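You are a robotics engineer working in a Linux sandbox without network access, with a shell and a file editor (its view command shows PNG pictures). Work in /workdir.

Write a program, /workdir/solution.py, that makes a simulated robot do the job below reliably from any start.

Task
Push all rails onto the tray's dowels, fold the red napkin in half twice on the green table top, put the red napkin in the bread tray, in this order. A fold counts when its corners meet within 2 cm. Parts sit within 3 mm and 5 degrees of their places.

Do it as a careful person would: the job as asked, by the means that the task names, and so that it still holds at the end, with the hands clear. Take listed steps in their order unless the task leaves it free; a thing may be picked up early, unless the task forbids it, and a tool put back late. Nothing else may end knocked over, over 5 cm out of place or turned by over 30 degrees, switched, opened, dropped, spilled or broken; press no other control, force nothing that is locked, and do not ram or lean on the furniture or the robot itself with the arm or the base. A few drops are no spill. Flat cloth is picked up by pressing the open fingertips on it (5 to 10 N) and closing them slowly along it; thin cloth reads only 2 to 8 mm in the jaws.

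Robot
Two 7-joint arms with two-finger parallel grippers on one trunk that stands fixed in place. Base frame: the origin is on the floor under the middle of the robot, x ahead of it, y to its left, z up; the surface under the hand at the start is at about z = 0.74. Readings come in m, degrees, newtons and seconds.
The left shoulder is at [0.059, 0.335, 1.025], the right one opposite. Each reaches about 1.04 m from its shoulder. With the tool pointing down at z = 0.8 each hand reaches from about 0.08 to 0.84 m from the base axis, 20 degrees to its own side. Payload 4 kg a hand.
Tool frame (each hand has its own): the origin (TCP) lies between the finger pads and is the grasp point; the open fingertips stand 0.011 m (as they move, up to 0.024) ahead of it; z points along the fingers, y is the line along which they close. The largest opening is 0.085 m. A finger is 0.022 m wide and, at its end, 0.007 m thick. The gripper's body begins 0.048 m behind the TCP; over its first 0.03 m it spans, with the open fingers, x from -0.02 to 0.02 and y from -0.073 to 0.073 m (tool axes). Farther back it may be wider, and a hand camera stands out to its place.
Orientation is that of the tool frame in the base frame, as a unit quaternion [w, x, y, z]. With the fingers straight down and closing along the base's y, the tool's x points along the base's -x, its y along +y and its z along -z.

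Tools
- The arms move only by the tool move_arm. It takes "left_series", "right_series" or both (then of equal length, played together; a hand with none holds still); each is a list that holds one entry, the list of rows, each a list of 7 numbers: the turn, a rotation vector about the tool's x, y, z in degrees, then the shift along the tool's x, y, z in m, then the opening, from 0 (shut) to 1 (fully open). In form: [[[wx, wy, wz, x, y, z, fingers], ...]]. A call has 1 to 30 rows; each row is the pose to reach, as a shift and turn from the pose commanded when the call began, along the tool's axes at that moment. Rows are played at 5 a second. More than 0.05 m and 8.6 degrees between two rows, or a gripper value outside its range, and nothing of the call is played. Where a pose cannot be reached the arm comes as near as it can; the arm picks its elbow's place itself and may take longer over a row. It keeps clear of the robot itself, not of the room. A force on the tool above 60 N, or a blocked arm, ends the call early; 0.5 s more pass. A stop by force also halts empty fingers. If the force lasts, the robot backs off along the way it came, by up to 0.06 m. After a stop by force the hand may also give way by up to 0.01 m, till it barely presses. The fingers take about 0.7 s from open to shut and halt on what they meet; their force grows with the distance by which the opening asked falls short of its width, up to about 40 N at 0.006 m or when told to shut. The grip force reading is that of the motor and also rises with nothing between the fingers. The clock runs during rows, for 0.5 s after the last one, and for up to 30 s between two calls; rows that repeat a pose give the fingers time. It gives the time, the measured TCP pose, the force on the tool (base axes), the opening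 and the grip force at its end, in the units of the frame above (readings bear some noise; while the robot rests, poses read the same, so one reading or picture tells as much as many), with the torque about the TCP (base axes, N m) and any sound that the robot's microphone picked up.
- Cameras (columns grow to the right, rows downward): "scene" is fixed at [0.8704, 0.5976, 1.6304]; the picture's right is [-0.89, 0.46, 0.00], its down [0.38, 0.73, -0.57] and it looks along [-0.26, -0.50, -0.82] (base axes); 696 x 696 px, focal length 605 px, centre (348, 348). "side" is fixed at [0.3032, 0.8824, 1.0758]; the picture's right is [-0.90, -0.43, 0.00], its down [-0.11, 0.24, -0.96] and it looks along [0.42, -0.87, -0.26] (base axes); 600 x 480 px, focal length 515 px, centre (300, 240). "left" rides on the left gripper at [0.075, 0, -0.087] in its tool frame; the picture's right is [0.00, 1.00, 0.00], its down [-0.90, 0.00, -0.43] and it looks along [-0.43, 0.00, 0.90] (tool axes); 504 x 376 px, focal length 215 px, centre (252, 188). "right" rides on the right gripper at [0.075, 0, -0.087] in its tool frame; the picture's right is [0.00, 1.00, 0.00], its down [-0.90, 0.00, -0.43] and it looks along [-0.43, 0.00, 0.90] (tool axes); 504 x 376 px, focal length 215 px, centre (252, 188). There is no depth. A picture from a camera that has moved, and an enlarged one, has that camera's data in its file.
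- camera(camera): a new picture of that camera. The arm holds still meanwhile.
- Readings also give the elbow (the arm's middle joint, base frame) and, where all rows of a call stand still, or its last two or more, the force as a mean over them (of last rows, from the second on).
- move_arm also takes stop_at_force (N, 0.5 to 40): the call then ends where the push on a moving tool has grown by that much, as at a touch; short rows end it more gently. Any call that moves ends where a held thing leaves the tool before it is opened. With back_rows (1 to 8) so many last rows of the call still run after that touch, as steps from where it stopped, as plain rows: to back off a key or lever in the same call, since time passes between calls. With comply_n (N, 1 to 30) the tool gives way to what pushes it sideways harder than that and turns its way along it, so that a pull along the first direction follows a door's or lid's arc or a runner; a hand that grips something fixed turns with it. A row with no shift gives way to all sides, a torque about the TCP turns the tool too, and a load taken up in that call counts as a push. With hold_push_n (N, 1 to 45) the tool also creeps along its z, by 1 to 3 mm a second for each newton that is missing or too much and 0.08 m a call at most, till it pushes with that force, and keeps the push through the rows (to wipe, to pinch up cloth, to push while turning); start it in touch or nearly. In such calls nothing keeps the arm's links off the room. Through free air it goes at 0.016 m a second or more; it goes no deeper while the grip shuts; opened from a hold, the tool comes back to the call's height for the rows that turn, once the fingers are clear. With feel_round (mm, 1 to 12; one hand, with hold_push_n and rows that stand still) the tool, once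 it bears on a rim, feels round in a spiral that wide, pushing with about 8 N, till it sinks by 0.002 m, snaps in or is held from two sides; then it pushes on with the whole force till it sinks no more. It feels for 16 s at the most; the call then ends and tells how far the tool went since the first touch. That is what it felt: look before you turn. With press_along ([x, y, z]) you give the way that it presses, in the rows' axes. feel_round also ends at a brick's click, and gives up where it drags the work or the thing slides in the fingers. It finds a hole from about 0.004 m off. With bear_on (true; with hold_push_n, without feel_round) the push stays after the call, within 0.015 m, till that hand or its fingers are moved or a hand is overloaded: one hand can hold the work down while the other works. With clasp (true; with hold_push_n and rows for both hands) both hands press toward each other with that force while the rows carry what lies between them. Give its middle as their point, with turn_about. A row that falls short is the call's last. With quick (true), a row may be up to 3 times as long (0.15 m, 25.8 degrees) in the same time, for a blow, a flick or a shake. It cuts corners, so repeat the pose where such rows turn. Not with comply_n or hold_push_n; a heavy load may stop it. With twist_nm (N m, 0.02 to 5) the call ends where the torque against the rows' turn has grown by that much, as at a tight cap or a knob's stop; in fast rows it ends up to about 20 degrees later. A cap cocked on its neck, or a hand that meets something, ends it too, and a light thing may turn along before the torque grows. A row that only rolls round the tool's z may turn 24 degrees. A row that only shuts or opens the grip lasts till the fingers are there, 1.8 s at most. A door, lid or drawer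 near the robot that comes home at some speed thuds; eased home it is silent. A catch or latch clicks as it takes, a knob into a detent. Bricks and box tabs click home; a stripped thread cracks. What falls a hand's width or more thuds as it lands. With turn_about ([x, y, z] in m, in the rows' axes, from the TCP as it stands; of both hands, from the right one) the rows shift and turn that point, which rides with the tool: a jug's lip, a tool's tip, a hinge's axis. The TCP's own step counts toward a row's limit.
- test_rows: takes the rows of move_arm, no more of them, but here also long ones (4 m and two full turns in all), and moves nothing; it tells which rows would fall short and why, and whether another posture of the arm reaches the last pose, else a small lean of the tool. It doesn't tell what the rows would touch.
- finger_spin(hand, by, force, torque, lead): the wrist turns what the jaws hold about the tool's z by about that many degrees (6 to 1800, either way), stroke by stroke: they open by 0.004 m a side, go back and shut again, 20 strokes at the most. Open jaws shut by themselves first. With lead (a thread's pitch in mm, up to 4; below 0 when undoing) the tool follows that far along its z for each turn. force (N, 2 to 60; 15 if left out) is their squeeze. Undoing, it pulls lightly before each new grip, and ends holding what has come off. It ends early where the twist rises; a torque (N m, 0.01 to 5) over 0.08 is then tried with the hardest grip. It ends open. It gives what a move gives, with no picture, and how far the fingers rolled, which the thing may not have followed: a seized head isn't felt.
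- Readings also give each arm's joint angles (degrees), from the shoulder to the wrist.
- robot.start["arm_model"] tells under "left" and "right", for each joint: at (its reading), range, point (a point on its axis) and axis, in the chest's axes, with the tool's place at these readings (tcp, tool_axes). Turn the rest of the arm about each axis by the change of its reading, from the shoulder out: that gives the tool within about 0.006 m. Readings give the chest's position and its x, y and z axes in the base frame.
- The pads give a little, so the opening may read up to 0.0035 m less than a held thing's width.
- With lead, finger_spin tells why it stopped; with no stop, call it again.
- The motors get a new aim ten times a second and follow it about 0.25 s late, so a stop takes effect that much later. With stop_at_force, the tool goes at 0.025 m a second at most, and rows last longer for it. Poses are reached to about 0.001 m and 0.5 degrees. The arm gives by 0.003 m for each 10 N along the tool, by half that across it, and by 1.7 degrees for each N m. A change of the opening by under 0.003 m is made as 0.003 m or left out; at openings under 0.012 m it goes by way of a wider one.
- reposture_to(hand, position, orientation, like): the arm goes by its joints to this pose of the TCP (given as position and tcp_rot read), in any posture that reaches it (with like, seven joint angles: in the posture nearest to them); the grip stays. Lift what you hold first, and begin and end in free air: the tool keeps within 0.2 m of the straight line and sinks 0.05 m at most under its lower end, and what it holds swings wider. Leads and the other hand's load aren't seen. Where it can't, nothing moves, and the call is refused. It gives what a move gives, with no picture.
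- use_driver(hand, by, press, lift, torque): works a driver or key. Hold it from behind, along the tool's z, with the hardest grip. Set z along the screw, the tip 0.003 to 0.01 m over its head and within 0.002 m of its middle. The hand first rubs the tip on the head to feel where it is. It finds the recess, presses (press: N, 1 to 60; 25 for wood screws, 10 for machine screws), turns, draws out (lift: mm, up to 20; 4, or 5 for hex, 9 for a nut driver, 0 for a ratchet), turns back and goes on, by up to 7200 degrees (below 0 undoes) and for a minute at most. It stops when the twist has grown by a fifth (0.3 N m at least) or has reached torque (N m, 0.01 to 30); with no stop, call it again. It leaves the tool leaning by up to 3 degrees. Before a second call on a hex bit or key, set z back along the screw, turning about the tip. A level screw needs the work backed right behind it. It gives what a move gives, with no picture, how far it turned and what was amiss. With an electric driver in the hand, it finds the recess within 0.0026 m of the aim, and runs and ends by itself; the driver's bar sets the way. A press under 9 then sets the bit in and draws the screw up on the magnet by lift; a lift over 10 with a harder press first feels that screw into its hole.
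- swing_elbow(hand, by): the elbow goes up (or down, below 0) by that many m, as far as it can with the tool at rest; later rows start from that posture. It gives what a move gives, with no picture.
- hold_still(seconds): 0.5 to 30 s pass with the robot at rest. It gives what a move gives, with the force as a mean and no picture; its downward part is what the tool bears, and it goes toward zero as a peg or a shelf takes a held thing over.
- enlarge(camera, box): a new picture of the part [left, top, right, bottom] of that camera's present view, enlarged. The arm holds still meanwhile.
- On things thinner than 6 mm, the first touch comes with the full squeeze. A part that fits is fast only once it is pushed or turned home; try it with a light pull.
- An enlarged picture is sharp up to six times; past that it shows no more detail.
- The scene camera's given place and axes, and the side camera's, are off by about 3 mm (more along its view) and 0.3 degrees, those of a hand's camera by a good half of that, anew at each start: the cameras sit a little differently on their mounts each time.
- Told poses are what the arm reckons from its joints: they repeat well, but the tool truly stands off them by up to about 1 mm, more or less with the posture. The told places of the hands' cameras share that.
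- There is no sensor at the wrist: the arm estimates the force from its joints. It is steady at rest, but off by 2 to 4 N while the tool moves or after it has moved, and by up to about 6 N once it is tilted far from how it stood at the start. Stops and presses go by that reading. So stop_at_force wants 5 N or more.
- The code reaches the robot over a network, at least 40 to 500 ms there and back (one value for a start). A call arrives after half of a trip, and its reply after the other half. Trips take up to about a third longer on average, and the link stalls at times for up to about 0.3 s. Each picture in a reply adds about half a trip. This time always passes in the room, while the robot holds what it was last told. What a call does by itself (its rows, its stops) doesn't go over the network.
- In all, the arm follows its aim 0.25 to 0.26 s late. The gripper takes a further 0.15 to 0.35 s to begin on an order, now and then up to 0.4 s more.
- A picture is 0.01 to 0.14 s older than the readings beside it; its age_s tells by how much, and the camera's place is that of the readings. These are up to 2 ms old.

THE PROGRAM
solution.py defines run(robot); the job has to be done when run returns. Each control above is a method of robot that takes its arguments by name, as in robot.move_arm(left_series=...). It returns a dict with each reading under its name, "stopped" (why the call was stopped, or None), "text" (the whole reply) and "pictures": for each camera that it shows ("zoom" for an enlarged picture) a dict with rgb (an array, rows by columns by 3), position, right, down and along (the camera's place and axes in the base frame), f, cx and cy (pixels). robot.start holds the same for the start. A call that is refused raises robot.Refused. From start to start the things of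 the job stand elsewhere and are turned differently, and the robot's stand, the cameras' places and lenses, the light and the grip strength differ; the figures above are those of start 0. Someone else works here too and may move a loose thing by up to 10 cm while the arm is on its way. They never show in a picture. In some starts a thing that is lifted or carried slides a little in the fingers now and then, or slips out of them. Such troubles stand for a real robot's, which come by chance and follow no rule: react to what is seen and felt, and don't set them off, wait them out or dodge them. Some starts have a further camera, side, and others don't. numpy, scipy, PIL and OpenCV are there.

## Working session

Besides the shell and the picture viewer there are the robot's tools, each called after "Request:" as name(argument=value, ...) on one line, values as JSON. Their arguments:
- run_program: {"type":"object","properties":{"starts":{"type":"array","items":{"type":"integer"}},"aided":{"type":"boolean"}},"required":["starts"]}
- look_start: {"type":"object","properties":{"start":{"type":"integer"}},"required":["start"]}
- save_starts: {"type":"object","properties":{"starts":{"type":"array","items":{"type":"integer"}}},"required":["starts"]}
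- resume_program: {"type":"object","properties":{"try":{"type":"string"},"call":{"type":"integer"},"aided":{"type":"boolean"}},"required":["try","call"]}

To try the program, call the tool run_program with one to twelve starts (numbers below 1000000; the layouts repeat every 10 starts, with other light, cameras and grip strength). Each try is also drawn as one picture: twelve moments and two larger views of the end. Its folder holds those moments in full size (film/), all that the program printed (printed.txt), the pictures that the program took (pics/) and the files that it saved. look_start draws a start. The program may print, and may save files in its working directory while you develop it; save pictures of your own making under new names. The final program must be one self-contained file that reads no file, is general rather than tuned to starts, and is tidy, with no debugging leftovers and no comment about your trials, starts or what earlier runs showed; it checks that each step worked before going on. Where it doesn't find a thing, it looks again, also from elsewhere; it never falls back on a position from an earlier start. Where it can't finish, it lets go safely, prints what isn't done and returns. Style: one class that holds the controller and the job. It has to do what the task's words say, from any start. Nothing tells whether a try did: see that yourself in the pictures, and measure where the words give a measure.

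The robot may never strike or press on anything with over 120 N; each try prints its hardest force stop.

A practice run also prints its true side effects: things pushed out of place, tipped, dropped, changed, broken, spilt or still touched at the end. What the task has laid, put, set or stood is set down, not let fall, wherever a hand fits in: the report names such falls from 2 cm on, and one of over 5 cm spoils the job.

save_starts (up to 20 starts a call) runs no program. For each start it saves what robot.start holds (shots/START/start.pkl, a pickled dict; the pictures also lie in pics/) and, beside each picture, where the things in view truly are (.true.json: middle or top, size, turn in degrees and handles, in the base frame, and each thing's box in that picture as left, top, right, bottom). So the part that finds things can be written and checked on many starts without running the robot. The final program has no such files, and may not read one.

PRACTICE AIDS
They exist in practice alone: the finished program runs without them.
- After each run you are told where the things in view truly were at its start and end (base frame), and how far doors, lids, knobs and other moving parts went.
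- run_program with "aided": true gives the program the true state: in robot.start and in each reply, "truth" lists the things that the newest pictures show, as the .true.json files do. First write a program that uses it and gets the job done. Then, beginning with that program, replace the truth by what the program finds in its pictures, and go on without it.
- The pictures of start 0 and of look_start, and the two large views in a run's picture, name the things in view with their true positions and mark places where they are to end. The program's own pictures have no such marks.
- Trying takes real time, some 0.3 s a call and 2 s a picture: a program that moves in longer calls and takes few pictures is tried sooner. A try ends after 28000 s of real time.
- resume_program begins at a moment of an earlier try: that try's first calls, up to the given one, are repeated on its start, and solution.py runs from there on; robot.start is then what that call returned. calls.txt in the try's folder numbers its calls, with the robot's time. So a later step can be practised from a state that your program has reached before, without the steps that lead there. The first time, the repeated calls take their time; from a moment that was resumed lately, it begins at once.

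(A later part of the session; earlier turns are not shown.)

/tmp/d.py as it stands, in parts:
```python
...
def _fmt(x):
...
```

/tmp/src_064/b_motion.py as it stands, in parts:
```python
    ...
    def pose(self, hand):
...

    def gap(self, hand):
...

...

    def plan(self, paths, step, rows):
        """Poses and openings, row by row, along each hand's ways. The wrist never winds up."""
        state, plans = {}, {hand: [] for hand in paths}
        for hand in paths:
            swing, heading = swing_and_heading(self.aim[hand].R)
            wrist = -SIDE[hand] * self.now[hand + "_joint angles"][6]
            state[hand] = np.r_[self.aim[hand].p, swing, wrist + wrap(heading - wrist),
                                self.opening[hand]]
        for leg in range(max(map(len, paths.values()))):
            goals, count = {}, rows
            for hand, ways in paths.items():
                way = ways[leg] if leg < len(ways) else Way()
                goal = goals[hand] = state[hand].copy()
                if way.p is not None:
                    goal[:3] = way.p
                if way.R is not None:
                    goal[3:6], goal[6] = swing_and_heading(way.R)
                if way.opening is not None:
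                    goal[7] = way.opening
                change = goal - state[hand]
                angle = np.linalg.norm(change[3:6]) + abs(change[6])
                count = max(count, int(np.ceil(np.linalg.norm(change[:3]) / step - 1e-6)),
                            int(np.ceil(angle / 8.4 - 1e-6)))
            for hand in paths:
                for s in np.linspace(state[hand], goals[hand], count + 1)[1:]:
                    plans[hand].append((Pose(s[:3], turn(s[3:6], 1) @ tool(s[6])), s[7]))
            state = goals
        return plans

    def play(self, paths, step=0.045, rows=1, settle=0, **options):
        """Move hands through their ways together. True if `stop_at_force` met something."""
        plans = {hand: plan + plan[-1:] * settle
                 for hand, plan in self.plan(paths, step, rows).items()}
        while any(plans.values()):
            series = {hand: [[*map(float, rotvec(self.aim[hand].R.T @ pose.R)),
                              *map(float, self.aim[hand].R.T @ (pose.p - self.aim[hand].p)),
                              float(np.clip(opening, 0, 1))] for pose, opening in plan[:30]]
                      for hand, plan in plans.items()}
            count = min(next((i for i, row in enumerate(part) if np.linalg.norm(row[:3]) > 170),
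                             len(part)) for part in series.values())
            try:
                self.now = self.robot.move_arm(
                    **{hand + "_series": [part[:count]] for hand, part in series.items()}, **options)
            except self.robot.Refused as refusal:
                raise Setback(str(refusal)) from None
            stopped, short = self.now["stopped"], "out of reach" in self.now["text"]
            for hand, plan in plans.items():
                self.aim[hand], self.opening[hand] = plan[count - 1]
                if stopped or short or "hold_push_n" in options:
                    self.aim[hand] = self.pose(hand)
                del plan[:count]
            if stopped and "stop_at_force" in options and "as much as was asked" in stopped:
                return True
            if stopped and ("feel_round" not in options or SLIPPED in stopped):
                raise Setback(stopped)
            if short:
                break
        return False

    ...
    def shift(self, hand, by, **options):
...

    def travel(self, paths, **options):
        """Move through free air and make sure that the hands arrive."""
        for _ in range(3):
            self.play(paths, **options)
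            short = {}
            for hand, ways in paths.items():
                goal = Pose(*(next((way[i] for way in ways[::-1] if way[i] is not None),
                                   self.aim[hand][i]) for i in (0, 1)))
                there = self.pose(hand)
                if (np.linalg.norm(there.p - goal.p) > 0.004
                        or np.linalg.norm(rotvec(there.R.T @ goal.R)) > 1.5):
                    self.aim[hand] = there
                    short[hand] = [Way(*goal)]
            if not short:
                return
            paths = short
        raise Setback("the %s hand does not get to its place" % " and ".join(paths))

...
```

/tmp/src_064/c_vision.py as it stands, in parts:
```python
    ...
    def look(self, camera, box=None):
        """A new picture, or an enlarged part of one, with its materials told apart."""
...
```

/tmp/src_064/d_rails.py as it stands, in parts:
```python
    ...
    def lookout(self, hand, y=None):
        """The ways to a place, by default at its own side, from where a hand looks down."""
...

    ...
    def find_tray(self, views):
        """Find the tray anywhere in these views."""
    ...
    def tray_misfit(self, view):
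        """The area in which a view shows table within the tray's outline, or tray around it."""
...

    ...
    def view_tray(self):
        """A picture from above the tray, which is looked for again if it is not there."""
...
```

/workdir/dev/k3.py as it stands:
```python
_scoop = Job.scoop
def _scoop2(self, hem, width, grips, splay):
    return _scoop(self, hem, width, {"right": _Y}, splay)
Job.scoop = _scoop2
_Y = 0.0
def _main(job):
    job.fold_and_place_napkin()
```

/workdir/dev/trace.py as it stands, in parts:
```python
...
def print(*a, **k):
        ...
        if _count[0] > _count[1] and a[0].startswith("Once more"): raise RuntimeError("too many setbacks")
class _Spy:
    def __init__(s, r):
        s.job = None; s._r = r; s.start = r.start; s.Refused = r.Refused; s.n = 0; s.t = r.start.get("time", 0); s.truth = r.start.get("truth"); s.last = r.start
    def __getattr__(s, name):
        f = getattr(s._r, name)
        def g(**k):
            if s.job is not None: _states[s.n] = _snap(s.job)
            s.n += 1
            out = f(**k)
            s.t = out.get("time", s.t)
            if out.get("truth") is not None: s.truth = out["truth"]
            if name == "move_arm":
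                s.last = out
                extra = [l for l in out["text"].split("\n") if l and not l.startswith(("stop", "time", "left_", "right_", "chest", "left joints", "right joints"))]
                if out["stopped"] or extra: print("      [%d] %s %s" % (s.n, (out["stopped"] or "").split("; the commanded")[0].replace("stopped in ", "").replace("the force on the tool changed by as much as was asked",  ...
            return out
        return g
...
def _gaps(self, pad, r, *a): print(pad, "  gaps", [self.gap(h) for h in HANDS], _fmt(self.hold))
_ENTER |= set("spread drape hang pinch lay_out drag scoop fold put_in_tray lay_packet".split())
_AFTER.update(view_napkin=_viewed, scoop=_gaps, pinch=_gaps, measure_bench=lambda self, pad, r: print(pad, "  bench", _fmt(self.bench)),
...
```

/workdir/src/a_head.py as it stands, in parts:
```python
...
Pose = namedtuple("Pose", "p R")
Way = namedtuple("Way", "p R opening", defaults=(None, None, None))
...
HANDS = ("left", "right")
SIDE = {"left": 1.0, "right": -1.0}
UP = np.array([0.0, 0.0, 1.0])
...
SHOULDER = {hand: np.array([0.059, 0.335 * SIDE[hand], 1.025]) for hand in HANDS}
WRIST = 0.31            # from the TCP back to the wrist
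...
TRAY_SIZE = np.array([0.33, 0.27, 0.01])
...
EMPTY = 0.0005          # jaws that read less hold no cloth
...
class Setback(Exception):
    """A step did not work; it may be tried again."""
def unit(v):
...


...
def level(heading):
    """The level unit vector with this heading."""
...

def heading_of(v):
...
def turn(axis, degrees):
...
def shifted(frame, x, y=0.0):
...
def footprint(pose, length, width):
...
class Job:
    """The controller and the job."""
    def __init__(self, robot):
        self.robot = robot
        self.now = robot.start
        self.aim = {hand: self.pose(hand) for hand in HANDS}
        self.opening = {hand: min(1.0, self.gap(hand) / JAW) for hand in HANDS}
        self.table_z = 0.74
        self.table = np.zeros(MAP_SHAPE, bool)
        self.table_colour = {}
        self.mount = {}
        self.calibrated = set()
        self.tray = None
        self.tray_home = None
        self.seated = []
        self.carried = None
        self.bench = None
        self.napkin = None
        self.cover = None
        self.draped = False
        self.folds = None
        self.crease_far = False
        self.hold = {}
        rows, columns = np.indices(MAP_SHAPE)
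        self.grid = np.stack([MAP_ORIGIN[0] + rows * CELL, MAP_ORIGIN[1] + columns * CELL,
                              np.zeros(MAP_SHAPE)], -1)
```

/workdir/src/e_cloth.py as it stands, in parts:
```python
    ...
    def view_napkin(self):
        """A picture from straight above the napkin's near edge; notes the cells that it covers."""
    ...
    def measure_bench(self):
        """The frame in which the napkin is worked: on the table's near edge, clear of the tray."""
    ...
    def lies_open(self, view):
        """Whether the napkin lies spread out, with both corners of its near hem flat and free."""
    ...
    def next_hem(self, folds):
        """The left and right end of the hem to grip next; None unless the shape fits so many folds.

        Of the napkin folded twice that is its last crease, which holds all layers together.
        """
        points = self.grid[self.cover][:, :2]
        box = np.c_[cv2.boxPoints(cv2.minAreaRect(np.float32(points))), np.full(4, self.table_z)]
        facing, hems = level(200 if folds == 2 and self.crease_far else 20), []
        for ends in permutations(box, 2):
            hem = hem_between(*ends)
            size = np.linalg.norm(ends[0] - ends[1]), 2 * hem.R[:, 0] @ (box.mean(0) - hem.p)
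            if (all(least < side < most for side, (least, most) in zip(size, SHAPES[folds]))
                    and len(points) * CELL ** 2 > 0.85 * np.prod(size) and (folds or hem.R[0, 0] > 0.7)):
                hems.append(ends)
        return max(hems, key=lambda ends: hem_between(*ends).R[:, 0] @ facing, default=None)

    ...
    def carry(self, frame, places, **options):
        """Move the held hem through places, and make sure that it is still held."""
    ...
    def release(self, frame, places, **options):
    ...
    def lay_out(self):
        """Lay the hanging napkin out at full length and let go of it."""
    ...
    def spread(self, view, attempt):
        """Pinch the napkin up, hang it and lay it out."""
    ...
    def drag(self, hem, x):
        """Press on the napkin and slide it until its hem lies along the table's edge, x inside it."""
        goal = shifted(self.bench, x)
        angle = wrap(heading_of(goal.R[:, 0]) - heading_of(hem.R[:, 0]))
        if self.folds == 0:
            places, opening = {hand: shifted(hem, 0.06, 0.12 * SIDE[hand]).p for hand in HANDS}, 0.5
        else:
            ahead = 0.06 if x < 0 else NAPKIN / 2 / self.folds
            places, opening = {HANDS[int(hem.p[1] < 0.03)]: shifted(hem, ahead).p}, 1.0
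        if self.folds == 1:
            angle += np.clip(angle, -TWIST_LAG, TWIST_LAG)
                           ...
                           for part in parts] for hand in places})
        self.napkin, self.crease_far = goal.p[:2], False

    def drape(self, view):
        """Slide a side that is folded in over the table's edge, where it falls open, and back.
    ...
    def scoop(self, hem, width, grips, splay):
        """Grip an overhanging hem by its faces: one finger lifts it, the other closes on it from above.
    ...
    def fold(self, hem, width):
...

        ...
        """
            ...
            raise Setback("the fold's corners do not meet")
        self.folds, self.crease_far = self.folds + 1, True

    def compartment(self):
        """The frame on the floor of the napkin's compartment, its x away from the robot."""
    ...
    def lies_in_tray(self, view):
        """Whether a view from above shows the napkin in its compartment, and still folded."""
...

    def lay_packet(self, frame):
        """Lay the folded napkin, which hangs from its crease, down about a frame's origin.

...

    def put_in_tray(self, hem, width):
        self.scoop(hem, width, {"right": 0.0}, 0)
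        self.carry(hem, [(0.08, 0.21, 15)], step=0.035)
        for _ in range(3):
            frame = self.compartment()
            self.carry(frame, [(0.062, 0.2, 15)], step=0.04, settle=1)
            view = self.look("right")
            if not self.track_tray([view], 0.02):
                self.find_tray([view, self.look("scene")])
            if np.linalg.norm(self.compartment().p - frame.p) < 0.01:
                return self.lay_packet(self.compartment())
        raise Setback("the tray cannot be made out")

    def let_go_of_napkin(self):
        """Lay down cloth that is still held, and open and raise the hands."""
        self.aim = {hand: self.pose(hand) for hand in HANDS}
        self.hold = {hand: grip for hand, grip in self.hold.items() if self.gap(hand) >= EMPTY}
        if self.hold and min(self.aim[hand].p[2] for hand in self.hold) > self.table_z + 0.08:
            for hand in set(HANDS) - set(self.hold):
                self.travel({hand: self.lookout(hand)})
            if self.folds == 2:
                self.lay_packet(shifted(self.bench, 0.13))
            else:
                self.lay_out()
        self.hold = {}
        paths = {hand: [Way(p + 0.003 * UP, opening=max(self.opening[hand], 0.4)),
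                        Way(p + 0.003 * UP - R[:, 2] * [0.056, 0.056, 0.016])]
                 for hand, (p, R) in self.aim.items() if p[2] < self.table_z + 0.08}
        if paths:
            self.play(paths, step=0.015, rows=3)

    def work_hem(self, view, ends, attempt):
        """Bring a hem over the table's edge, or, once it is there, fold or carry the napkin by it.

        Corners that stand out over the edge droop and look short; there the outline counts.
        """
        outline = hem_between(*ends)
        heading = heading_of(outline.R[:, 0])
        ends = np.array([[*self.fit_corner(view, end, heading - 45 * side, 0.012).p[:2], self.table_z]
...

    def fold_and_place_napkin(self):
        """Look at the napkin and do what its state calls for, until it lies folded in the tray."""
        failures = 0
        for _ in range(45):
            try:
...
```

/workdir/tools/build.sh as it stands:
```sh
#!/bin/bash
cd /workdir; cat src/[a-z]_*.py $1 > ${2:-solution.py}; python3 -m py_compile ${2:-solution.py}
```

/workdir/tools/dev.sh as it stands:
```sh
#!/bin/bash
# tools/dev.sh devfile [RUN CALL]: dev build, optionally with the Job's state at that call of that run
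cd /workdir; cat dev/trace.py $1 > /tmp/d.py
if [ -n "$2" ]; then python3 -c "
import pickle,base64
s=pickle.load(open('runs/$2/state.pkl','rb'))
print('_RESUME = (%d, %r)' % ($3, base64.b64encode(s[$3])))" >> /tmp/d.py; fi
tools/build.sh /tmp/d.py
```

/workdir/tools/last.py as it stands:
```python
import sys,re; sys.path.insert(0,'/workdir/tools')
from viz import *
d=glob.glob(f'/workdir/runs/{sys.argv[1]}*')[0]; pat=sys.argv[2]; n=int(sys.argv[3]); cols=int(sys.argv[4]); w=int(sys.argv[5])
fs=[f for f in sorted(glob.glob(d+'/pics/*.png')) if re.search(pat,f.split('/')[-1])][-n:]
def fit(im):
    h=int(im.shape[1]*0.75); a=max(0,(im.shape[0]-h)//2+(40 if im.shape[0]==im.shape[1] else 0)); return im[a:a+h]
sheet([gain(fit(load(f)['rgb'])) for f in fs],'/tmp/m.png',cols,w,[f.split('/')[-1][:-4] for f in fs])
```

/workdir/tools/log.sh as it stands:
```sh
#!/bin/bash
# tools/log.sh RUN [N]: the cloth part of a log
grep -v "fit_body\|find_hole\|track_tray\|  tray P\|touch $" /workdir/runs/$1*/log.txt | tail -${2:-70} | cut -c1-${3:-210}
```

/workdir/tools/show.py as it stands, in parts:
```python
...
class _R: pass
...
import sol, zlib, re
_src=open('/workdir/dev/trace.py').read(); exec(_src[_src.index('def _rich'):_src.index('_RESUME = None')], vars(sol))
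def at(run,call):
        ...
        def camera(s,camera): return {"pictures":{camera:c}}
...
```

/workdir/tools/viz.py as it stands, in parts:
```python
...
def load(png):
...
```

View /tmp/m.png

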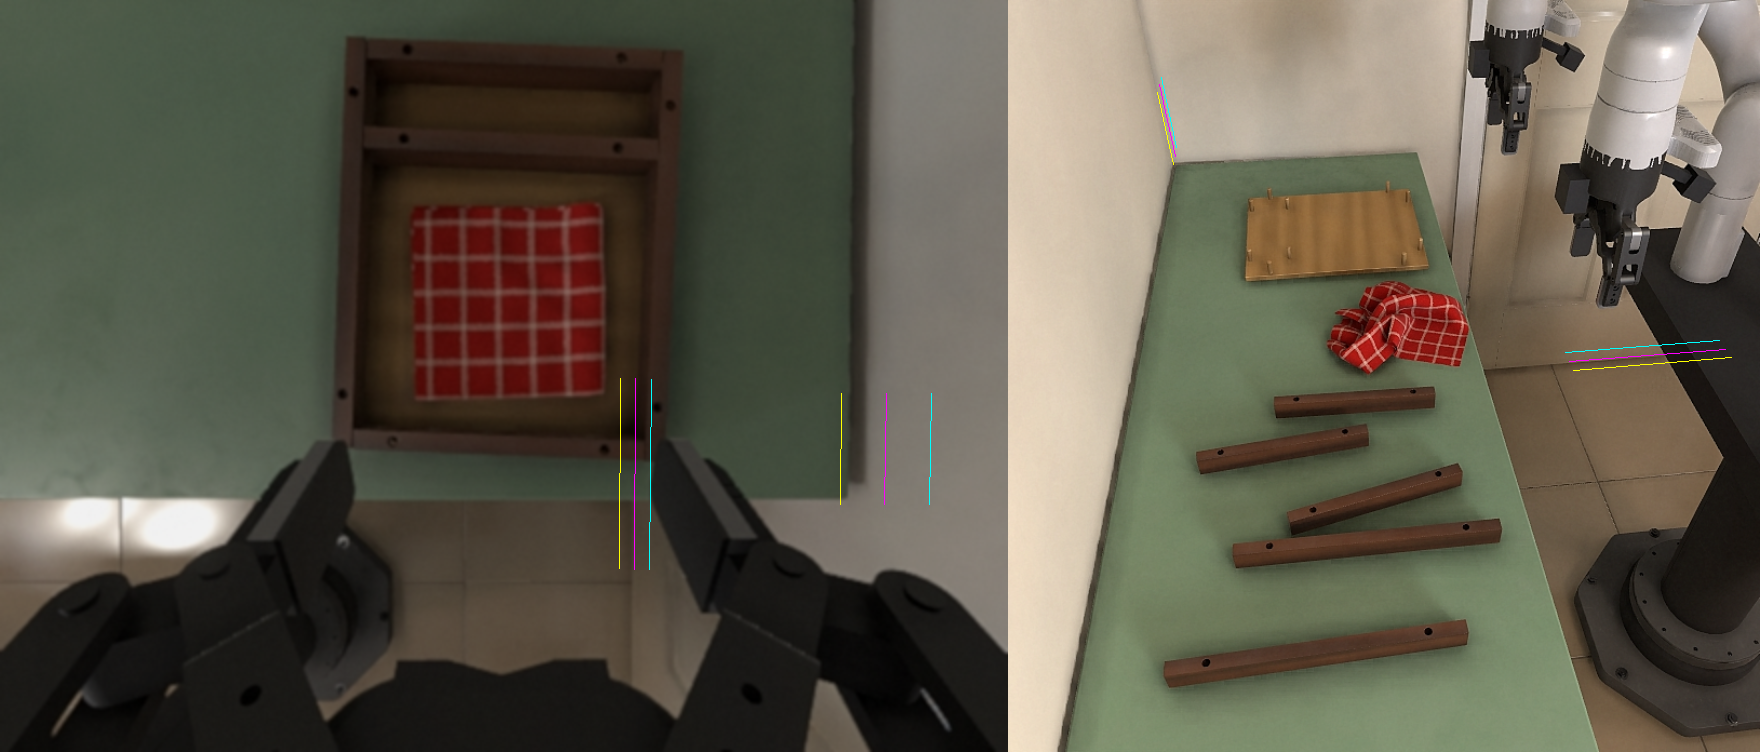

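```bash
cd /workdir; python3 - <<'EOF'
p='/workdir/src/e_cloth.py'; s=open(p).read()
old=s[s.index('    def lay_packet(self, frame):'):s.index('    def work_hem(')]
new='''    def put_in_tray(self, hem, width):
        """Draw the folded napkin by its crease: round to the tray, over its side and into it.

        Its loose end trails all the way; hung from one hand, its layers would part and pleat.
        """
        self.view_tray()
        self.scoop(hem, width, {"right": 0.0}, -20)
        pivot = shifted(hem, 0.105)
        for self.crease, radius in ((0, 0.1), (35, 0.11), (70, 0.12), (105, 0.135)):
            self.carry(Pose(pivot.p, turn(UP, self.crease) @ pivot.R), [(-radius, 0.07, 40)], step=0.015)
        view = self.look("scene")
        if self.tray_misfit(view) > 0.002:
            self.find_tray([view, self.look("left")])
        middle, R = self.compartment()
        frame, self.crease = Pose(middle, turn(UP, 90) @ R), heading_of(R[:, 1])
        self.carry(frame, [(0.15, 0.09, 35), (0.04, 0.08, 30), (-0.03, 0.055, 22), (-0.068, 0.02, 18)],
                   step=0.015, settle=1)
        self.release(frame, [(-0.068, 0.02, 18, 0.25)] * 3 + [(-0.093, 0.08, 18)], step=0.015)

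    def let_go_of_napkin(self):
        """Lay down cloth that is still held, and open and raise the hands."""
        self.aim = {hand: self.pose(hand) for hand in HANDS}
        self.hold = {hand: grip for hand, grip in self.hold.items() if self.gap(hand) >= EMPTY}
        height = min((self.aim[hand].p[2] - self.table_z for hand in self.hold), default=0.0)
        if self.folds == 2 and height > 0.04:
            self.shift("right", (0.04 - height) * UP, step=0.005, stop_at_force=6)
        elif height > 0.08:
            for hand in set(HANDS) - set(self.hold):
                self.travel({hand: self.lookout(hand)})
            self.lay_out()
        self.hold = {}
        paths = {hand: [Way(p + 0.003 * UP, opening=max(self.opening[hand], 0.4)),
                        Way(p + 0.003 * UP - R[:, 2] * [0.056, 0.056, 0.016])]
                 for hand, (p, R) in self.aim.items() if p[2] < self.table_z + 0.08}
        if paths:
            self.play(paths, step=0.015, rows=3)

'''
s=s.replace(old,new)
s=s.replace("level(200 if folds == 2 and self.crease_far else 20), []","level(self.crease if folds == 2 else 20), []")
s=s.replace("self.napkin, self.crease_far = goal.p[:2], False","self.napkin, self.crease = goal.p[:2], 0.0")
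s=s.replace("self.folds, self.crease_far = self.folds + 1, True","self.folds, self.crease = self.folds + 1, 180.0")
open(p,'w').write(s)
p='/workdir/src/a_head.py'; s=open(p).read()
s=s.replace("        self.crease_far = False\n","        self.crease = 0.0       # the heading from the last crease into the cloth\n")
open(p,'w').write(s)
EOF
sed -i 's/ put_in_tray lay_packet"/ put_in_tray"/' dev/trace.py
cat >> dev/trace.py <<'EOF'
_misfit = Job.tray_misfit
def _misfit2(self, view):
    r = _misfit(self, view)
    if view["camera"] == "scene" or r > 0.001: print("      misfit", view["camera"], "%.4f" % r)
    return r
Job.tray_misfit = _misfit2
_release = Job.release
def _release2(self, *a, **k):
    _release(self, *a, **k)
    if self.folds == 2: print("      elbow", self.now["right_elbow"], self.now["right_joint angles"], self.now["right_ft_force"])
Job.release = _release2
EOF
sed -i 's/^_Y = .*/_Y = 0.016/' dev/k3.py; tools/dev.sh dev/k3.py 065_start64 303
```

```text
(no output)
```

Request:
resume_program(try="065_start64", call=303, aided=true)

```text
start 64: the program ran to its end; ended at 661 s after 22 calls; force stops 0; side effects: none; picture: runs/075_start64/film.png
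truly, at the start (base frame, m): short tray rail middle [0.707, -0.051, 0.755], turned -1.0 degrees; short tray rail middle [0.811, 0.026, 0.755], turned 6.0 degrees; short tray rail middle [0.693, 0.123, 0.755], turned -167.0 degrees; long tray rail middle [0.71, 0.189, 0.755], turned 0.0 degrees; long tray rail middle [0.777, 0.321, 0.755], turned 2.0 degrees; red napkin middle [0.634, -0.218, 0.755], its own corners [[0.674, -0.182, 0.741], [0.724, -0.252, 0.76], [0.641, -0.31, 0.741], [0.537, -0.122, 0.742]], 36% lying open; green table top top [0.77, -0.18, 0.74], turned -90.0 degrees; bread tray inside top [0.675, -0.515, 0.752], turned -90.0 degrees
truly, at the end (base frame, m): short tray rail middle [0.868, -0.527, 0.767], turned -92.0 degrees; short tray rail middle [0.557, -0.514, 0.767], turned -92.0 degrees; short tray rail middle [0.798, -0.524, 0.767], turned 87.0 degrees; long tray rail middle [0.708, -0.646, 0.767], turned -2.0 degrees; long tray rail middle [0.718, -0.394, 0.767], turned -2.0 degrees; red napkin middle [0.675, -0.513, 0.755], its own corners [[0.749, -0.43, 0.753], [0.742, -0.428, 0.757], [0.745, -0.429, 0.757], [0.75, -0.432, 0.753]], 26% lying open; green table top top [0.77, -0.18, 0.74], turned -90.0 degrees; bread tray inside top [0.677, -0.519, 0.752], turned -92.0 degrees; bread tray middle [0.713, -0.521, 0.758], turned -92.0 degrees
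END call 325 t 660.8
```

```bash
cd /workdir && tools/log.sh 075_start64 12 200; sed -i 's/^_Y = .*/_Y = -0.016/' dev/k3.py; tools/dev.sh dev/k3.py 065_start64 303
```

```text
   napkin [[638,-85,741],[641,-77,745],[641,-79,746],[637,-86,741]] open 0.26 pairs [ 1  2  8  9  9 10]
< lies_in_tray = False [call 305 cpu 0.0]
> put_in_tray (P([0.4815 0.0015 0.74  ]|[0. 0. 0.]), 0.1650)  [call 305 t=616]
  > scoop (P([0.4815 0.0015 0.74  ]|[0. 0. 0.]), 0.1650, {right: 0.0160}, -20)  [call 307 t=621]
     gaps [0.0851, 0.0028] {right: P([0.0211 0.0159 0.    ]|[-90.2 -20.  180. ])}
      misfit scene 0.0000
      elbow [0.3802, -0.4501, 1.2699] [-19.4, 53.8, 35.3, 70.9, 120.6, -69.4, -117.9] [-1.0, -1.7, -1.4]
< view_napkin = view [call 325 cpu 0.2]
   sides [0.1693 0.1698] fill 0.96 folds 2
   napkin [[749,-430,753],[742,-428,757],[745,-429,757],[750,-432,753]] open 0.26 pairs [2 3 5 7 8 9]
< lies_in_tray = True [call 325 cpu 0.1]
END call 325 t 660.8
```

Request:
resume_program(try="065_start64", call=303, aided=true)

```text
start 64: the program ran to its end; ended at 674 s after 49 calls; force stops 0; side effects: none; picture: runs/076_start64/film.png
truly, at the start (base frame, m): short tray rail middle [0.707, -0.051, 0.755], turned -1.0 degrees; short tray rail middle [0.811, 0.026, 0.755], turned 6.0 degrees; short tray rail middle [0.693, 0.123, 0.755], turned -167.0 degrees; long tray rail middle [0.71, 0.189, 0.755], turned 0.0 degrees; long tray rail middle [0.777, 0.321, 0.755], turned 2.0 degrees; red napkin middle [0.634, -0.218, 0.755], its own corners [[0.674, -0.182, 0.741], [0.724, -0.252, 0.76], [0.641, -0.31, 0.741], [0.537, -0.122, 0.742]], 36% lying open; green table top top [0.77, -0.18, 0.74], turned -90.0 degrees; bread tray inside top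 [0.675, -0.515, 0.752], turned -90.0 degrees
truly, at the end (base frame, m): short tray rail middle [0.868, -0.527, 0.767], turned -92.0 degrees; short tray rail middle [0.557, -0.514, 0.767], turned -92.0 degrees; short tray rail middle [0.798, -0.524, 0.767], turned 87.0 degrees; long tray rail middle [0.708, -0.646, 0.767], turned -2.0 degrees; long tray rail middle [0.718, -0.394, 0.767], turned -2.0 degrees; red napkin middle [0.563, -0.003, 0.743], its own corners [[0.638, -0.085, 0.741], [0.641, -0.077, 0.745], [0.641, -0.079, 0.746], [0.637, -0.086, 0.741]], 26% lying open; green table top top [0.77, -0.18, 0.74], turned -90.0 degrees; bread tray inside top [0.677, -0.519, 0.752], turned -92.0 degrees
Once more: the right hand does not get to its place
Once more: the right hand does not get to its place
Once more: the right hand does not get to its place
Once more: the right hand does not get to its place
Once more: the right hand does not get to its place
Crash ks")
                                                               ^^^^^^^^^^^^^^^^^^^^^^^^^^^^^^^^^^^^^^^
RuntimeError: to
END call 352 t 673.8
```

```bash
cd /workdir; tools/log.sh 076_start64 7 200; python3 tools/ends.py 074 075 076
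```

```text
    print("Once more:", setback)
    ~~~~~^^^^^^^^^^^^^^^^^^^^^^^
  File "solution.py", line 1653, in print
    if _count[0] > _count[1] and a[0].startswith("Once more"): raise RuntimeError("too many setbacks")
                                                               ^^^^^^^^^^^^^^^^^^^^^^^^^^^^^^^^^^^^^^^
RuntimeError: too many setbacks
END call 352 t 673.8
```

View /tmp/m.png

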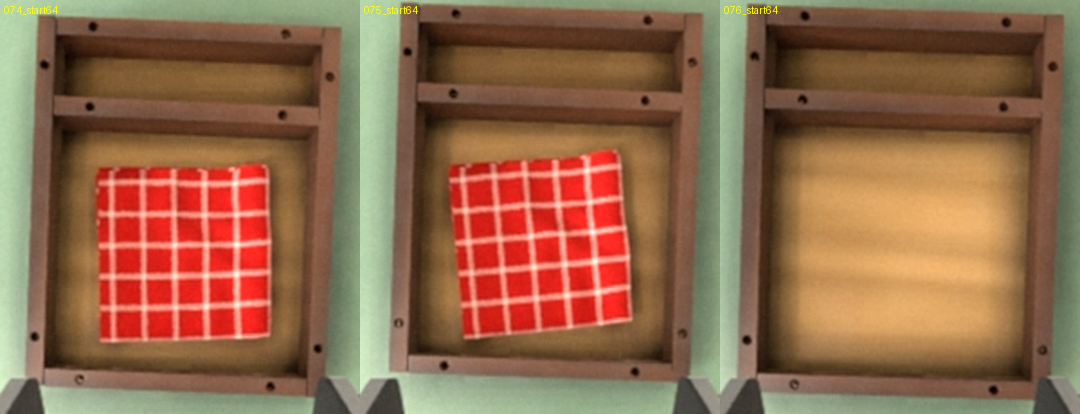

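```bash
cd /workdir && head -24 runs/076_start64/log.txt | cut -c1-420; python3 - <<'EOF'
import pickle
s=pickle.load(open('/workdir/shots/0/start.pkl','rb'))
for j in s['arm_model']['right'].items(): print(j)
EOF
```

```text
< view_napkin = view [call 305 cpu 0.1]
   sides [0.164 0.164] fill 0.97 folds 2
   napkin [[638,-85,741],[641,-77,745],[641,-79,746],[637,-86,741]] open 0.26 pairs [ 1  2  8  9  9 10]
< lies_in_tray = False [call 305 cpu 0.0]
> put_in_tray (P([0.4815 0.001  0.74  ]|[0. 0. 0.]), 0.1640)  [call 305 t=616]
    < fit_body = (P([ 0.7116 -0.5198  0.747 ]|[-2.1  0.   0. ]), [1.0122 1.4268 1.9254 2.1194]) [call 307 cpu 0.1]
  < track_tray = True [call 307 cpu 0.1]
     tray P([ 0.7116 -0.5198  0.747 ]|[-2.1  0.   0. ]) err mm [-1.4  1.2] true yaw -92.0 tilt 0 table_z 0.7400
  > scoop (P([0.4815 0.001  0.74  ]|[0. 0. 0.]), 0.1640, {right: -0.0160}, -20)  [call 307 t=621]
      [308]  ["right hand out of reach, approached as far as the arm can: row 17 (row 17: the arm would meet the robot's body; short by 0.033 m and 6.0 degrees)"]
      [309]  ["right hand out of reach, approached as far as the arm can: row 1 (row 1: the arm would meet the robot's body; short by 0.031 m and 6.0 degrees)"]
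      [310]  ["right hand out of reach, approached as far as the arm can: row 1 (row 1: the arm would meet the robot's body; short by 0.032 m and 6.0 degrees)"]
  ! scoop: the right hand does not get to its place [call 310]
! put_in_tray: the right hand does not get to its place [call 310]
Once more: the right hand does not get to its place
      [311]  ["right hand out of reach, approached as far as the arm can: row 1 (row 1: the arm would meet the robot's body; short by 0.023 m and 0.0 degrees)"]
      [312]  ["right hand out of reach, approached as far as the arm can: row 1 (row 1: the arm would meet the robot's body; short by 0.009 m and 5.0 degrees)"]
      [313]  ["right hand out of reach, approached as far as the arm can: row 1 (row 1: the arm would meet the robot's body; short by 0.011 m and 6.0 degrees)"]
! view_napkin: the right hand does not get to its place [call 313]
Once more: the right hand does not get to its place
      [314]  ["right hand out of reach, approached as far as the arm can: row 1 (row 1: the arm would meet the robot's body; short by 0.021 m and 0.0 degrees)"]
      [315]  ["right hand out of reach, approached as far as the arm can: row 1 (row 1: the arm would meet the robot's body; short by 0.011 m and 6.0 degrees)"]
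      [316]  ["right hand out of reach, approached as far as the arm can: row 1 (row 1: the arm would meet the robot's body; short by 0.011 m and 6.0 degrees)"]
! view_napkin: the right hand does not get to its place [call 316]
('at', [-26.29, 32.3, -66.27, 82.23, 29.48, 84.25, 140.52])
('range', [[-175.0, 175.0], [-126.0, 126.0], [-175.0, 175.0], [2.0, 145.0], [-175.0, 175.0], [-117.0, 117.0], [-175.0, 175.0]])
('point', [[0.06, -0.33, -0.1284], [0.0576, -0.3348, 0.0], [0.1556, -0.3903, 0.1778], [0.2531, -0.4356, 0.3588], [0.41, -0.2995, 0.3413], [0.4914, -0.2324, 0.3308], [0.4915, -0.2322, 0.1633]])
('axis', [[0.0, 0.0, 1.0], [0.4429, 0.8966, 0.0], [-0.4791, 0.2367, -0.8452], [-0.5154, 0.7036, 0.4892], [-0.7687, -0.6319, 0.0989], [-0.6351, 0.7725, -0.0006], [-0.0014, -0.0004, 1.0]])
('slides', [False, False, False, False, False, False, False])
('tcp', [0.4917, -0.2321, 0.0213])
('tool_axes', [[-1.0, 0.0011, -0.0014], [0.0011, 1.0, 0.0004], [0.0014, 0.0004, -1.0]])
```

```bash
cd /workdir && cat > dev/k5.py <<'EOF'
def _show(self, tag): print(tag, _fmt(self.pose("right")), self.now["right_joint angles"], self.now["right_elbow"])
def _main(self):
    _show(self, "stuck")
    self.robot.camera(camera="side"); self.robot.camera(camera="scene")
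    p, R = self.pose("right")
    for name, d in (("up", [0, 0, .04]), ("fwd", [.04, 0, 0]), ("right", [0, -.04, 0]), ("left", [0, .04, 0]), ("fwdup", [.03, 0, .03]), ("down", [0, 0, -.02])):
        r = self.robot.test_rows(right_series=[[[0, 0, 0, *map(float, self.aim["right"].R.T @ d), 0.9]]])
        print(name, r["text"][:300].replace("\n", " | "))
    r = self.robot.swing_elbow(hand="right", by=0.1); self.now = r; _show(self, "elbow up"); print(r["text"][:200].replace("\n", " | "))
    self.aim["right"] = self.pose("right")
    try:
        self.travel({"right": self.lookout("right", -0.12)}); _show(self, "lookout")
    except Setback as e: print("x", e)
EOF
tools/dev.sh dev/k5.py 076_start64 310
```

```text
(no output)
```

Request:
resume_program(try="076_start64", call=310, aided=true)

```text
start 64: the program ran to its end; ended at 638 s after 11 calls; force stops 0; side effects: none; picture: runs/077_start64/film.png
truly, at the start (base frame, m): short tray rail middle [0.707, -0.051, 0.755], turned -1.0 degrees; short tray rail middle [0.811, 0.026, 0.755], turned 6.0 degrees; short tray rail middle [0.693, 0.123, 0.755], turned -167.0 degrees; long tray rail middle [0.71, 0.189, 0.755], turned 0.0 degrees; long tray rail middle [0.777, 0.321, 0.755], turned 2.0 degrees; red napkin middle [0.634, -0.218, 0.755], its own corners [[0.674, -0.182, 0.741], [0.724, -0.252, 0.76], [0.641, -0.31, 0.741], [0.537, -0.122, 0.742]], 36% lying open; green table top top [0.77, -0.18, 0.74], turned -90.0 degrees; bread tray inside top [0.675, -0.515, 0.752], turned -90.0 degrees
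truly, at the end (base frame, m): short tray rail middle [0.868, -0.527, 0.767], turned -92.0 degrees; short tray rail middle [0.557, -0.514, 0.767], turned -92.0 degrees; short tray rail middle [0.798, -0.524, 0.767], turned 87.0 degrees; long tray rail middle [0.708, -0.646, 0.767], turned -2.0 degrees; long tray rail middle [0.718, -0.394, 0.767], turned -2.0 degrees; red napkin middle [0.563, -0.003, 0.743], its own corners [[0.638, -0.085, 0.741], [0.641, -0.077, 0.745], [0.641, -0.079, 0.746], [0.637, -0.086, 0.741]], 26% lying open; green table top top [0.77, -0.18, 0.74], turned -90.0 degrees; bread tray inside top [0.677, -0.519, 0.752], turned -92.0 degrees
END call 321 t 638.3
```

```bash
cd /workdir && cut -c1-420 runs/077_start64/log.txt; python3 tools/last.py 077_start64 'side|scene' 2 2 700
```

```text
stuck P([ 0.4894 -0.0361  0.8457]|[ -99.8  -17.3 -135.8]) [101.4, 70.2, 76.1, 106.2, -37.5, 33.9, -116.7] [-0.009, 0.0622, 1.162]
up right hand would fall short: row 1 (row 1: the arm would meet the robot's body; short by 0.039 m and 0.0 degrees; another posture of the arm reaches the last pose)
fwd every row is in reach
right every row is in reach
left every row is in reach
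fwdup every row is in reach
down every row is in reach
elbow up P([ 0.4893 -0.0361  0.8457]|[ -99.9  -17.3 -135.9]) [101.1, 69.1, 74.8, 106.2, -35.1, 33.0, -118.8] [-0.0059, 0.0601, 1.1689]
time: 633.4 | left_position: [0.5602, 0.36, 1.0199] | left_tcp_rot: [-0.002, 0.976, 0.0, 0.218] | left_ft_force: [0.3, -0.1, 0.8] | left_ft_torque: [0.06, 0.03, -0.03] | left_finger_gap: 0.0848 | left_grip_force:
      [320]  ["right hand out of reach, approached as far as the arm can: row 1 (row 1: the arm would meet the robot's body; short by 0.024 m and 0.0 degrees)"]
lookout P([ 0.5589 -0.1207  1.0195]|[  -0.2  -25.  -179.8]) [59.1, 21.2, 41.3, 95.6, -6.3, 44.7, -19.2] [0.1461, -0.1991, 1.4151]
END call 321 t 638.3
```

View /tmp/m.png

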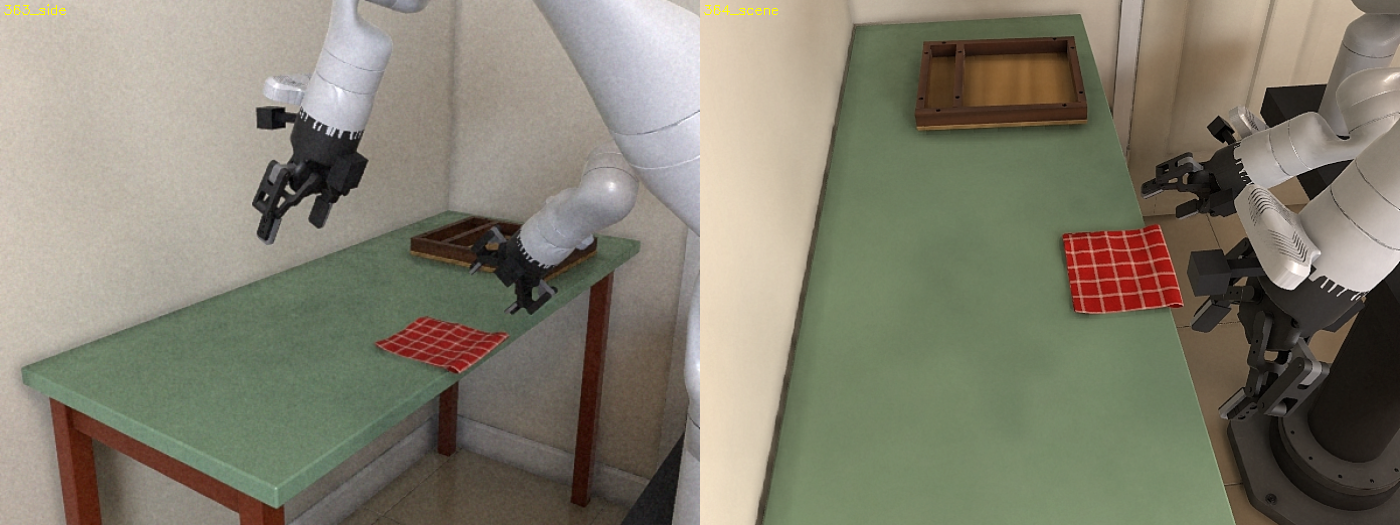

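```bash
cd /workdir && grep -h "out of reach" runs/05[1-6]*/log.txt runs/064*/log.txt | sed 's/\[[0-9]*\]//; s/row [0-9]*/row N/g; s/short by.*//' | sort | uniq -c | sort -rn | head; grep -c "out of reach" runs/056*/log.txt runs/064*/log.txt | grep -v ":0"; grep -B3 -h "robot's body\|other arm" runs/056*/log.txt runs/064*/log.txt | cut -c1-200 | head -30
```

```text
     10         ['left hand out of reach, approached as far as the arm can: row N (row N: the arm would meet the other arm; 
      3         ['right hand out of reach, approached as far as the arm can: row N (row N: joint 4 at its end (1 is at the shoulder); 
runs/056_start53/log.txt:3
runs/056_start55/log.txt:5
runs/056_start56/log.txt:1
   napkin [[791,110,744],[477,79,729],[476,78,726],[792,109,741]] open 0.5 pairs [  3   3 315 316 317 317]
> fold (P([ 0.4813 -0.0016  0.74  ]|[2.9 0.  0. ]), 0.1598)  [call 261 t=475]
  > scoop (P([ 0.4813 -0.0016  0.74  ]|[2.9 0.  0. ]), 0.1598, {left: 0.0559, right: -0.0559}, 13)  [call 261 t=475]
      [265]  ['left hand out of reach, approached as far as the arm can: row 1 (row 1: the arm would meet the other arm; short by 0.021 m and 0.0 degrees)']
--
   napkin [[489,82,739],[723,65,754],[718,62,752],[486,78,742]] open 0.44 pairs [  5   6 230 232 235 237]
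> fold (P([0.4844 0.0008 0.74  ]|[-1.4  0.   0. ]), 0.1578)  [call 313 t=587]
  > scoop (P([0.4844 0.0008 0.74  ]|[-1.4  0.   0. ]), 0.1578, {left: 0.0549, right: -0.0549}, 13)  [call 313 t=587]
      [314]  ['left hand out of reach, approached as far as the arm can: row 14 (row 14: the arm would meet the other arm; short by 0.02 m and 5.0 degrees)']
      [315]  ['left hand out of reach, approached as far as the arm can: row 1 (row 1: the arm would meet the other arm; short by 0.019 m and 5.0 degrees)']
      [316]  ['left hand out of reach, approached as far as the arm can: row 1 (row 1: the arm would meet the other arm; short by 0.019 m and 5.0 degrees)']
--
   napkin [[489,82,739],[723,65,754],[718,62,752],[486,78,742]] open 0.44 pairs [  5   6 230 232 235 237]
> fold (P([0.484  0.0013 0.74  ]|[-1.7  0.   0. ]), 0.1582)  [call 318 t=600]
  > scoop (P([0.484  0.0013 0.74  ]|[-1.7  0.   0. ]), 0.1582, {left: 0.0551, right: -0.0551}, 13)  [call 318 t=600]
      [322]  ['left hand out of reach, approached as far as the arm can: row 1 (row 1: the arm would meet the other arm; short by 0.021 m and 0.0 degrees)']
--
   napkin [[797,96,744],[479,75,737],[477,77,735],[799,97,741]] open 0.5 pairs [  3   3 318 320 320 322]
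> fold (P([ 0.4812 -0.0026  0.74  ]|[1.8 0.  0. ]), 0.1559)  [call 364 t=566]
  > scoop (P([ 0.4812 -0.0026  0.74  ]|[1.8 0.  0. ]), 0.1559, {left: 0.0539, right: -0.0539}, 13)  [call 364 t=566]
      [368]  ['left hand out of reach, approached as far as the arm can: row 1 (row 1: the arm would meet the other arm; short by 0.021 m and 0.0 degrees)']
```

```bash
cd /workdir && python3 - <<'EOF'
p='/workdir/src/e_cloth.py'; s=open(p).read()
s=s.replace('''        self.view_tray()
        self.scoop(hem, width, {"right": 0.0}, -20)
''','''        self.scoop(hem, width, {"right": 0.0}, -11)
''')
old=s[s.index('        failures = 0\n        for _ in range(45):'):]
new='''        failures, upset = 0, False
        for _ in range(45):
            try:
                self.let_go_of_napkin()
                if upset:
                    self.travel({hand: self.lookout(hand) for hand in HANDS})
                if upset or self.bench is None:
                    self.view_tray()
                    self.measure_bench()
                upset = False
                view = self.view_napkin()
                if self.folds == 2 and self.lies_in_tray(view):
                    return
                if (self.cover & footprint(self.tray, *TRAY_SIZE[:2])).any():
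                    self.folds, self.draped = None, True
                elif self.folds is None or self.next_hem(self.folds) is None:
                    self.folds = 0 if self.lies_open(view) else None
                if self.folds is not None:
                    self.work_hem(view, self.next_hem(self.folds), failures)
                elif self.draped or not self.drape(view):
                    self.spread(view, failures)
                    failures = 0
            except Setback as setback:
                print("Once more:", setback)
                failures, upset = failures + 1, True
        raise Setback("the napkin does not lie folded in the tray")
'''
print(old)
EOF
sed -n '/def measure_bench/,/def fit_corner/p' src/e_cloth.py | head -5; grep -h "bench P" runs/064*/log.txt
```

```text
        failures = 0
        for _ in range(45):
            try:
                self.let_go_of_napkin()
                if self.bench is None:
                    self.view_tray()
                    self.measure_bench()
                view = self.view_napkin()
                if self.folds == 2 and self.lies_in_tray(view):
                    return
                if (self.cover & footprint(self.tray, *TRAY_SIZE[:2])).any():
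                    self.folds, self.draped = None, True
                elif self.folds is None or self.next_hem(self.folds) is None:
                    self.folds = 0 if self.lies_open(view) else None
                if self.folds is not None:
                    self.work_hem(view, self.next_hem(self.folds), failures)
                elif self.draped or not self.drape(view):
                    self.spread(view, failures)
                    failures = 0
            except Setback as setback:
                print("Once more:", setback)
                failures += 1
        raise Setback("the napkin does not lie folded in the tray")

    def measure_bench(self):
        """The frame in which the napkin is worked: on the table's near edge, clear of the tray."""
        self.travel({"left": self.lookout("left"),
                     "right": [self.rise("right", 0.13),
                               Way(np.array([0.49, 0.0, self.table_z + 0.25]), tool(0, 25), 1.0)]}, settle=1)
   bench P([0.4984 0.     0.74  ]|[-0.4  0.   0. ])
   bench P([0.5006 0.     0.74  ]|[-0.2  0.   0. ])
   bench P([0.499 0.    0.74 ]|[0. 0. 0.])
   bench P([0.4992 0.     0.74  ]|[0.1 0.  0. ])
   bench P([0.5  0.   0.74]|[0. 0. 0.])
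   bench P([0.4996 0.     0.74  ]|[-0.2  0.   0. ])
   bench P([0.4997 0.     0.74  ]|[-0.3  0.   0. ])
   bench P([0.4993 0.     0.74  ]|[-0.3  0.   0. ])
   bench P([0.4985 0.     0.74  ]|[-0.  0.  0.])
   bench P([0.4988 0.     0.74  ]|[-0.2  0.   0. ])
   bench P([0.4999 0.     0.74  ]|[0. 0. 0.])
   bench P([0.4997 0.     0.74  ]|[-0.4  0.   0. ])
```

```bash
cd /workdir && python3 - <<'EOF'
p='/workdir/src/e_cloth.py'; s=open(p).read()
s=s.replace('''        self.view_tray()
        self.scoop(hem, width, {"right": 0.0}, -20)
''','''        self.scoop(hem, width, {"right": 0.0}, -11)
''')
s=s.replace('''        failures = 0
        for _ in range(45):
            try:
                self.let_go_of_napkin()
                if self.bench is None:
''','''        failures, upset = 0, False
        for _ in range(45):
            try:
                if upset:
                    self.let_go_of_napkin()
                    self.travel({hand: self.lookout(hand) for hand in HANDS})
                    upset = False
                if self.bench is None:
''')
s=s.replace('''                failures += 1
        raise Setback("the napkin does not lie''','''                failures, upset = failures + 1, True
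        raise Setback("the napkin does not lie''')
open(p,'w').write(s)
p='/workdir/src/b_motion.py'; s=open(p).read()
s=s.replace('''        """Move through free air and make sure that the hands arrive."""
        for _ in range(3):
            self.play(paths, **options)
''','''        """Move through free air and make sure that the hands arrive; a raised elbow may help."""
        for attempt in range(3):
            for hand in paths if attempt == 2 else ():
                self.command("swing_elbow", hand=hand, by=0.3)
            self.play(paths, **options)
''')
s=s.replace('''            try:
                self.now = self.robot.move_arm(
                    **{hand + "_series": [part[:count]] for hand, part in series.items()}, **options)
            except self.robot.Refused as refusal:
                raise Setback(str(refusal)) from None
''','''            self.command("move_arm", **options,
                         **{hand + "_series": [part[:count]] for hand, part in series.items()})
''')
s=s.replace('''    def plan(self, paths, step, rows):''','''    def command(self, control, **arguments):
        """Call one of the robot's controls and keep its readings."""
        try:
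            self.now = getattr(self.robot, control)(**arguments)
        except self.robot.Refused as refusal:
            raise Setback(str(refusal)) from None

    def plan(self, paths, step, rows):''')
open(p,'w').write(s)
p='/workdir/dev/trace.py'; s=open(p).read()
s=s.replace('''                s.last = out
''','''                s.last = out
                print("      swivel [%d]" % s.n, *["%s %.0f" % (h, _swivel(out, h)) for h in HANDS])
''')
s=s.replace("class _Spy:",'''def _swivel(out, h):
    w, x, y, z = out[h + "_tcp_rot"]; R = Rotation.from_quat([x, y, z, w]).as_matrix()
    a = unit(np.array(out[h + "_position"]) - WRIST * R[:, 2] - SHOULDER[h]); e = np.array(out[h + "_elbow"]) - SHOULDER[h]
    left = unit(np.cross(UP, a)); up = np.cross(a, left)
    return np.degrees(np.arctan2(SIDE[h] * e @ left, e @ up))
class _Spy:''')
open(p,'w').write(s)
EOF
sed -i 's/grep -v "fit_body/grep -v "swivel\\|fit_body/' tools/log.sh; cat tools/log.sh
cat > dev/k3.py <<'EOF'
_scoop = Job.scoop
def _scoop2(self, hem, width, grips, splay):
    return _scoop(self, hem, width, {"right": _Y}, splay)
Job.scoop = _scoop2
_Y = -0.016
def _main(job):
    job.fold_and_place_napkin()
EOF
tools/dev.sh dev/k3.py 076_start64 310
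```

```text
#!/bin/bash
# tools/log.sh RUN [N]: the cloth part of a log
grep -v "swivel\|fit_body\|find_hole\|track_tray\|  tray P\|touch $" /workdir/runs/$1*/log.txt | tail -${2:-70} | cut -c1-${3:-210}
```

Request:
resume_program(try="076_start64", call=310, aided=true)

```text
start 64: the program ran to its end; ended at 695 s after 60 calls; force stops 0; side effects: none; picture: runs/078_start64/film.png
truly, at the start (base frame, m): short tray rail middle [0.707, -0.051, 0.755], turned -1.0 degrees; short tray rail middle [0.811, 0.026, 0.755], turned 6.0 degrees; short tray rail middle [0.693, 0.123, 0.755], turned -167.0 degrees; long tray rail middle [0.71, 0.189, 0.755], turned 0.0 degrees; long tray rail middle [0.777, 0.321, 0.755], turned 2.0 degrees; red napkin middle [0.634, -0.218, 0.755], its own corners [[0.674, -0.182, 0.741], [0.724, -0.252, 0.76], [0.641, -0.31, 0.741], [0.537, -0.122, 0.742]], 36% lying open; green table top top [0.77, -0.18, 0.74], turned -90.0 degrees; bread tray inside top [0.675, -0.515, 0.752], turned -90.0 degrees
truly, at the end (base frame, m): short tray rail middle [0.868, -0.527, 0.767], turned -92.0 degrees; short tray rail middle [0.557, -0.514, 0.767], turned -92.0 degrees; short tray rail middle [0.798, -0.524, 0.767], turned 87.0 degrees; long tray rail middle [0.708, -0.646, 0.767], turned -2.0 degrees; long tray rail middle [0.718, -0.394, 0.767], turned -2.0 degrees; red napkin middle [0.563, -0.003, 0.743], its own corners [[0.638, -0.085, 0.741], [0.641, -0.077, 0.745], [0.641, -0.079, 0.746], [0.637, -0.086, 0.741]], 26% lying open; green table top top [0.77, -0.18, 0.74], turned -90.0 degrees; bread tray inside top [0.677, -0.519, 0.752], turned -92.0 degrees
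Once more: the right hand does not get to its place
Once more: the right hand does not get to its place
Once more: the right hand does not get to its place
Once more: the right hand does not get to its place
Once more: the right hand does not get to its place
Crash ks")
                                                               ^^^^^^^^^^^^^^^^^^^^^^^^^^^^^^^^^^^^^^^
RuntimeError: to
END call 370 t 694.4
```

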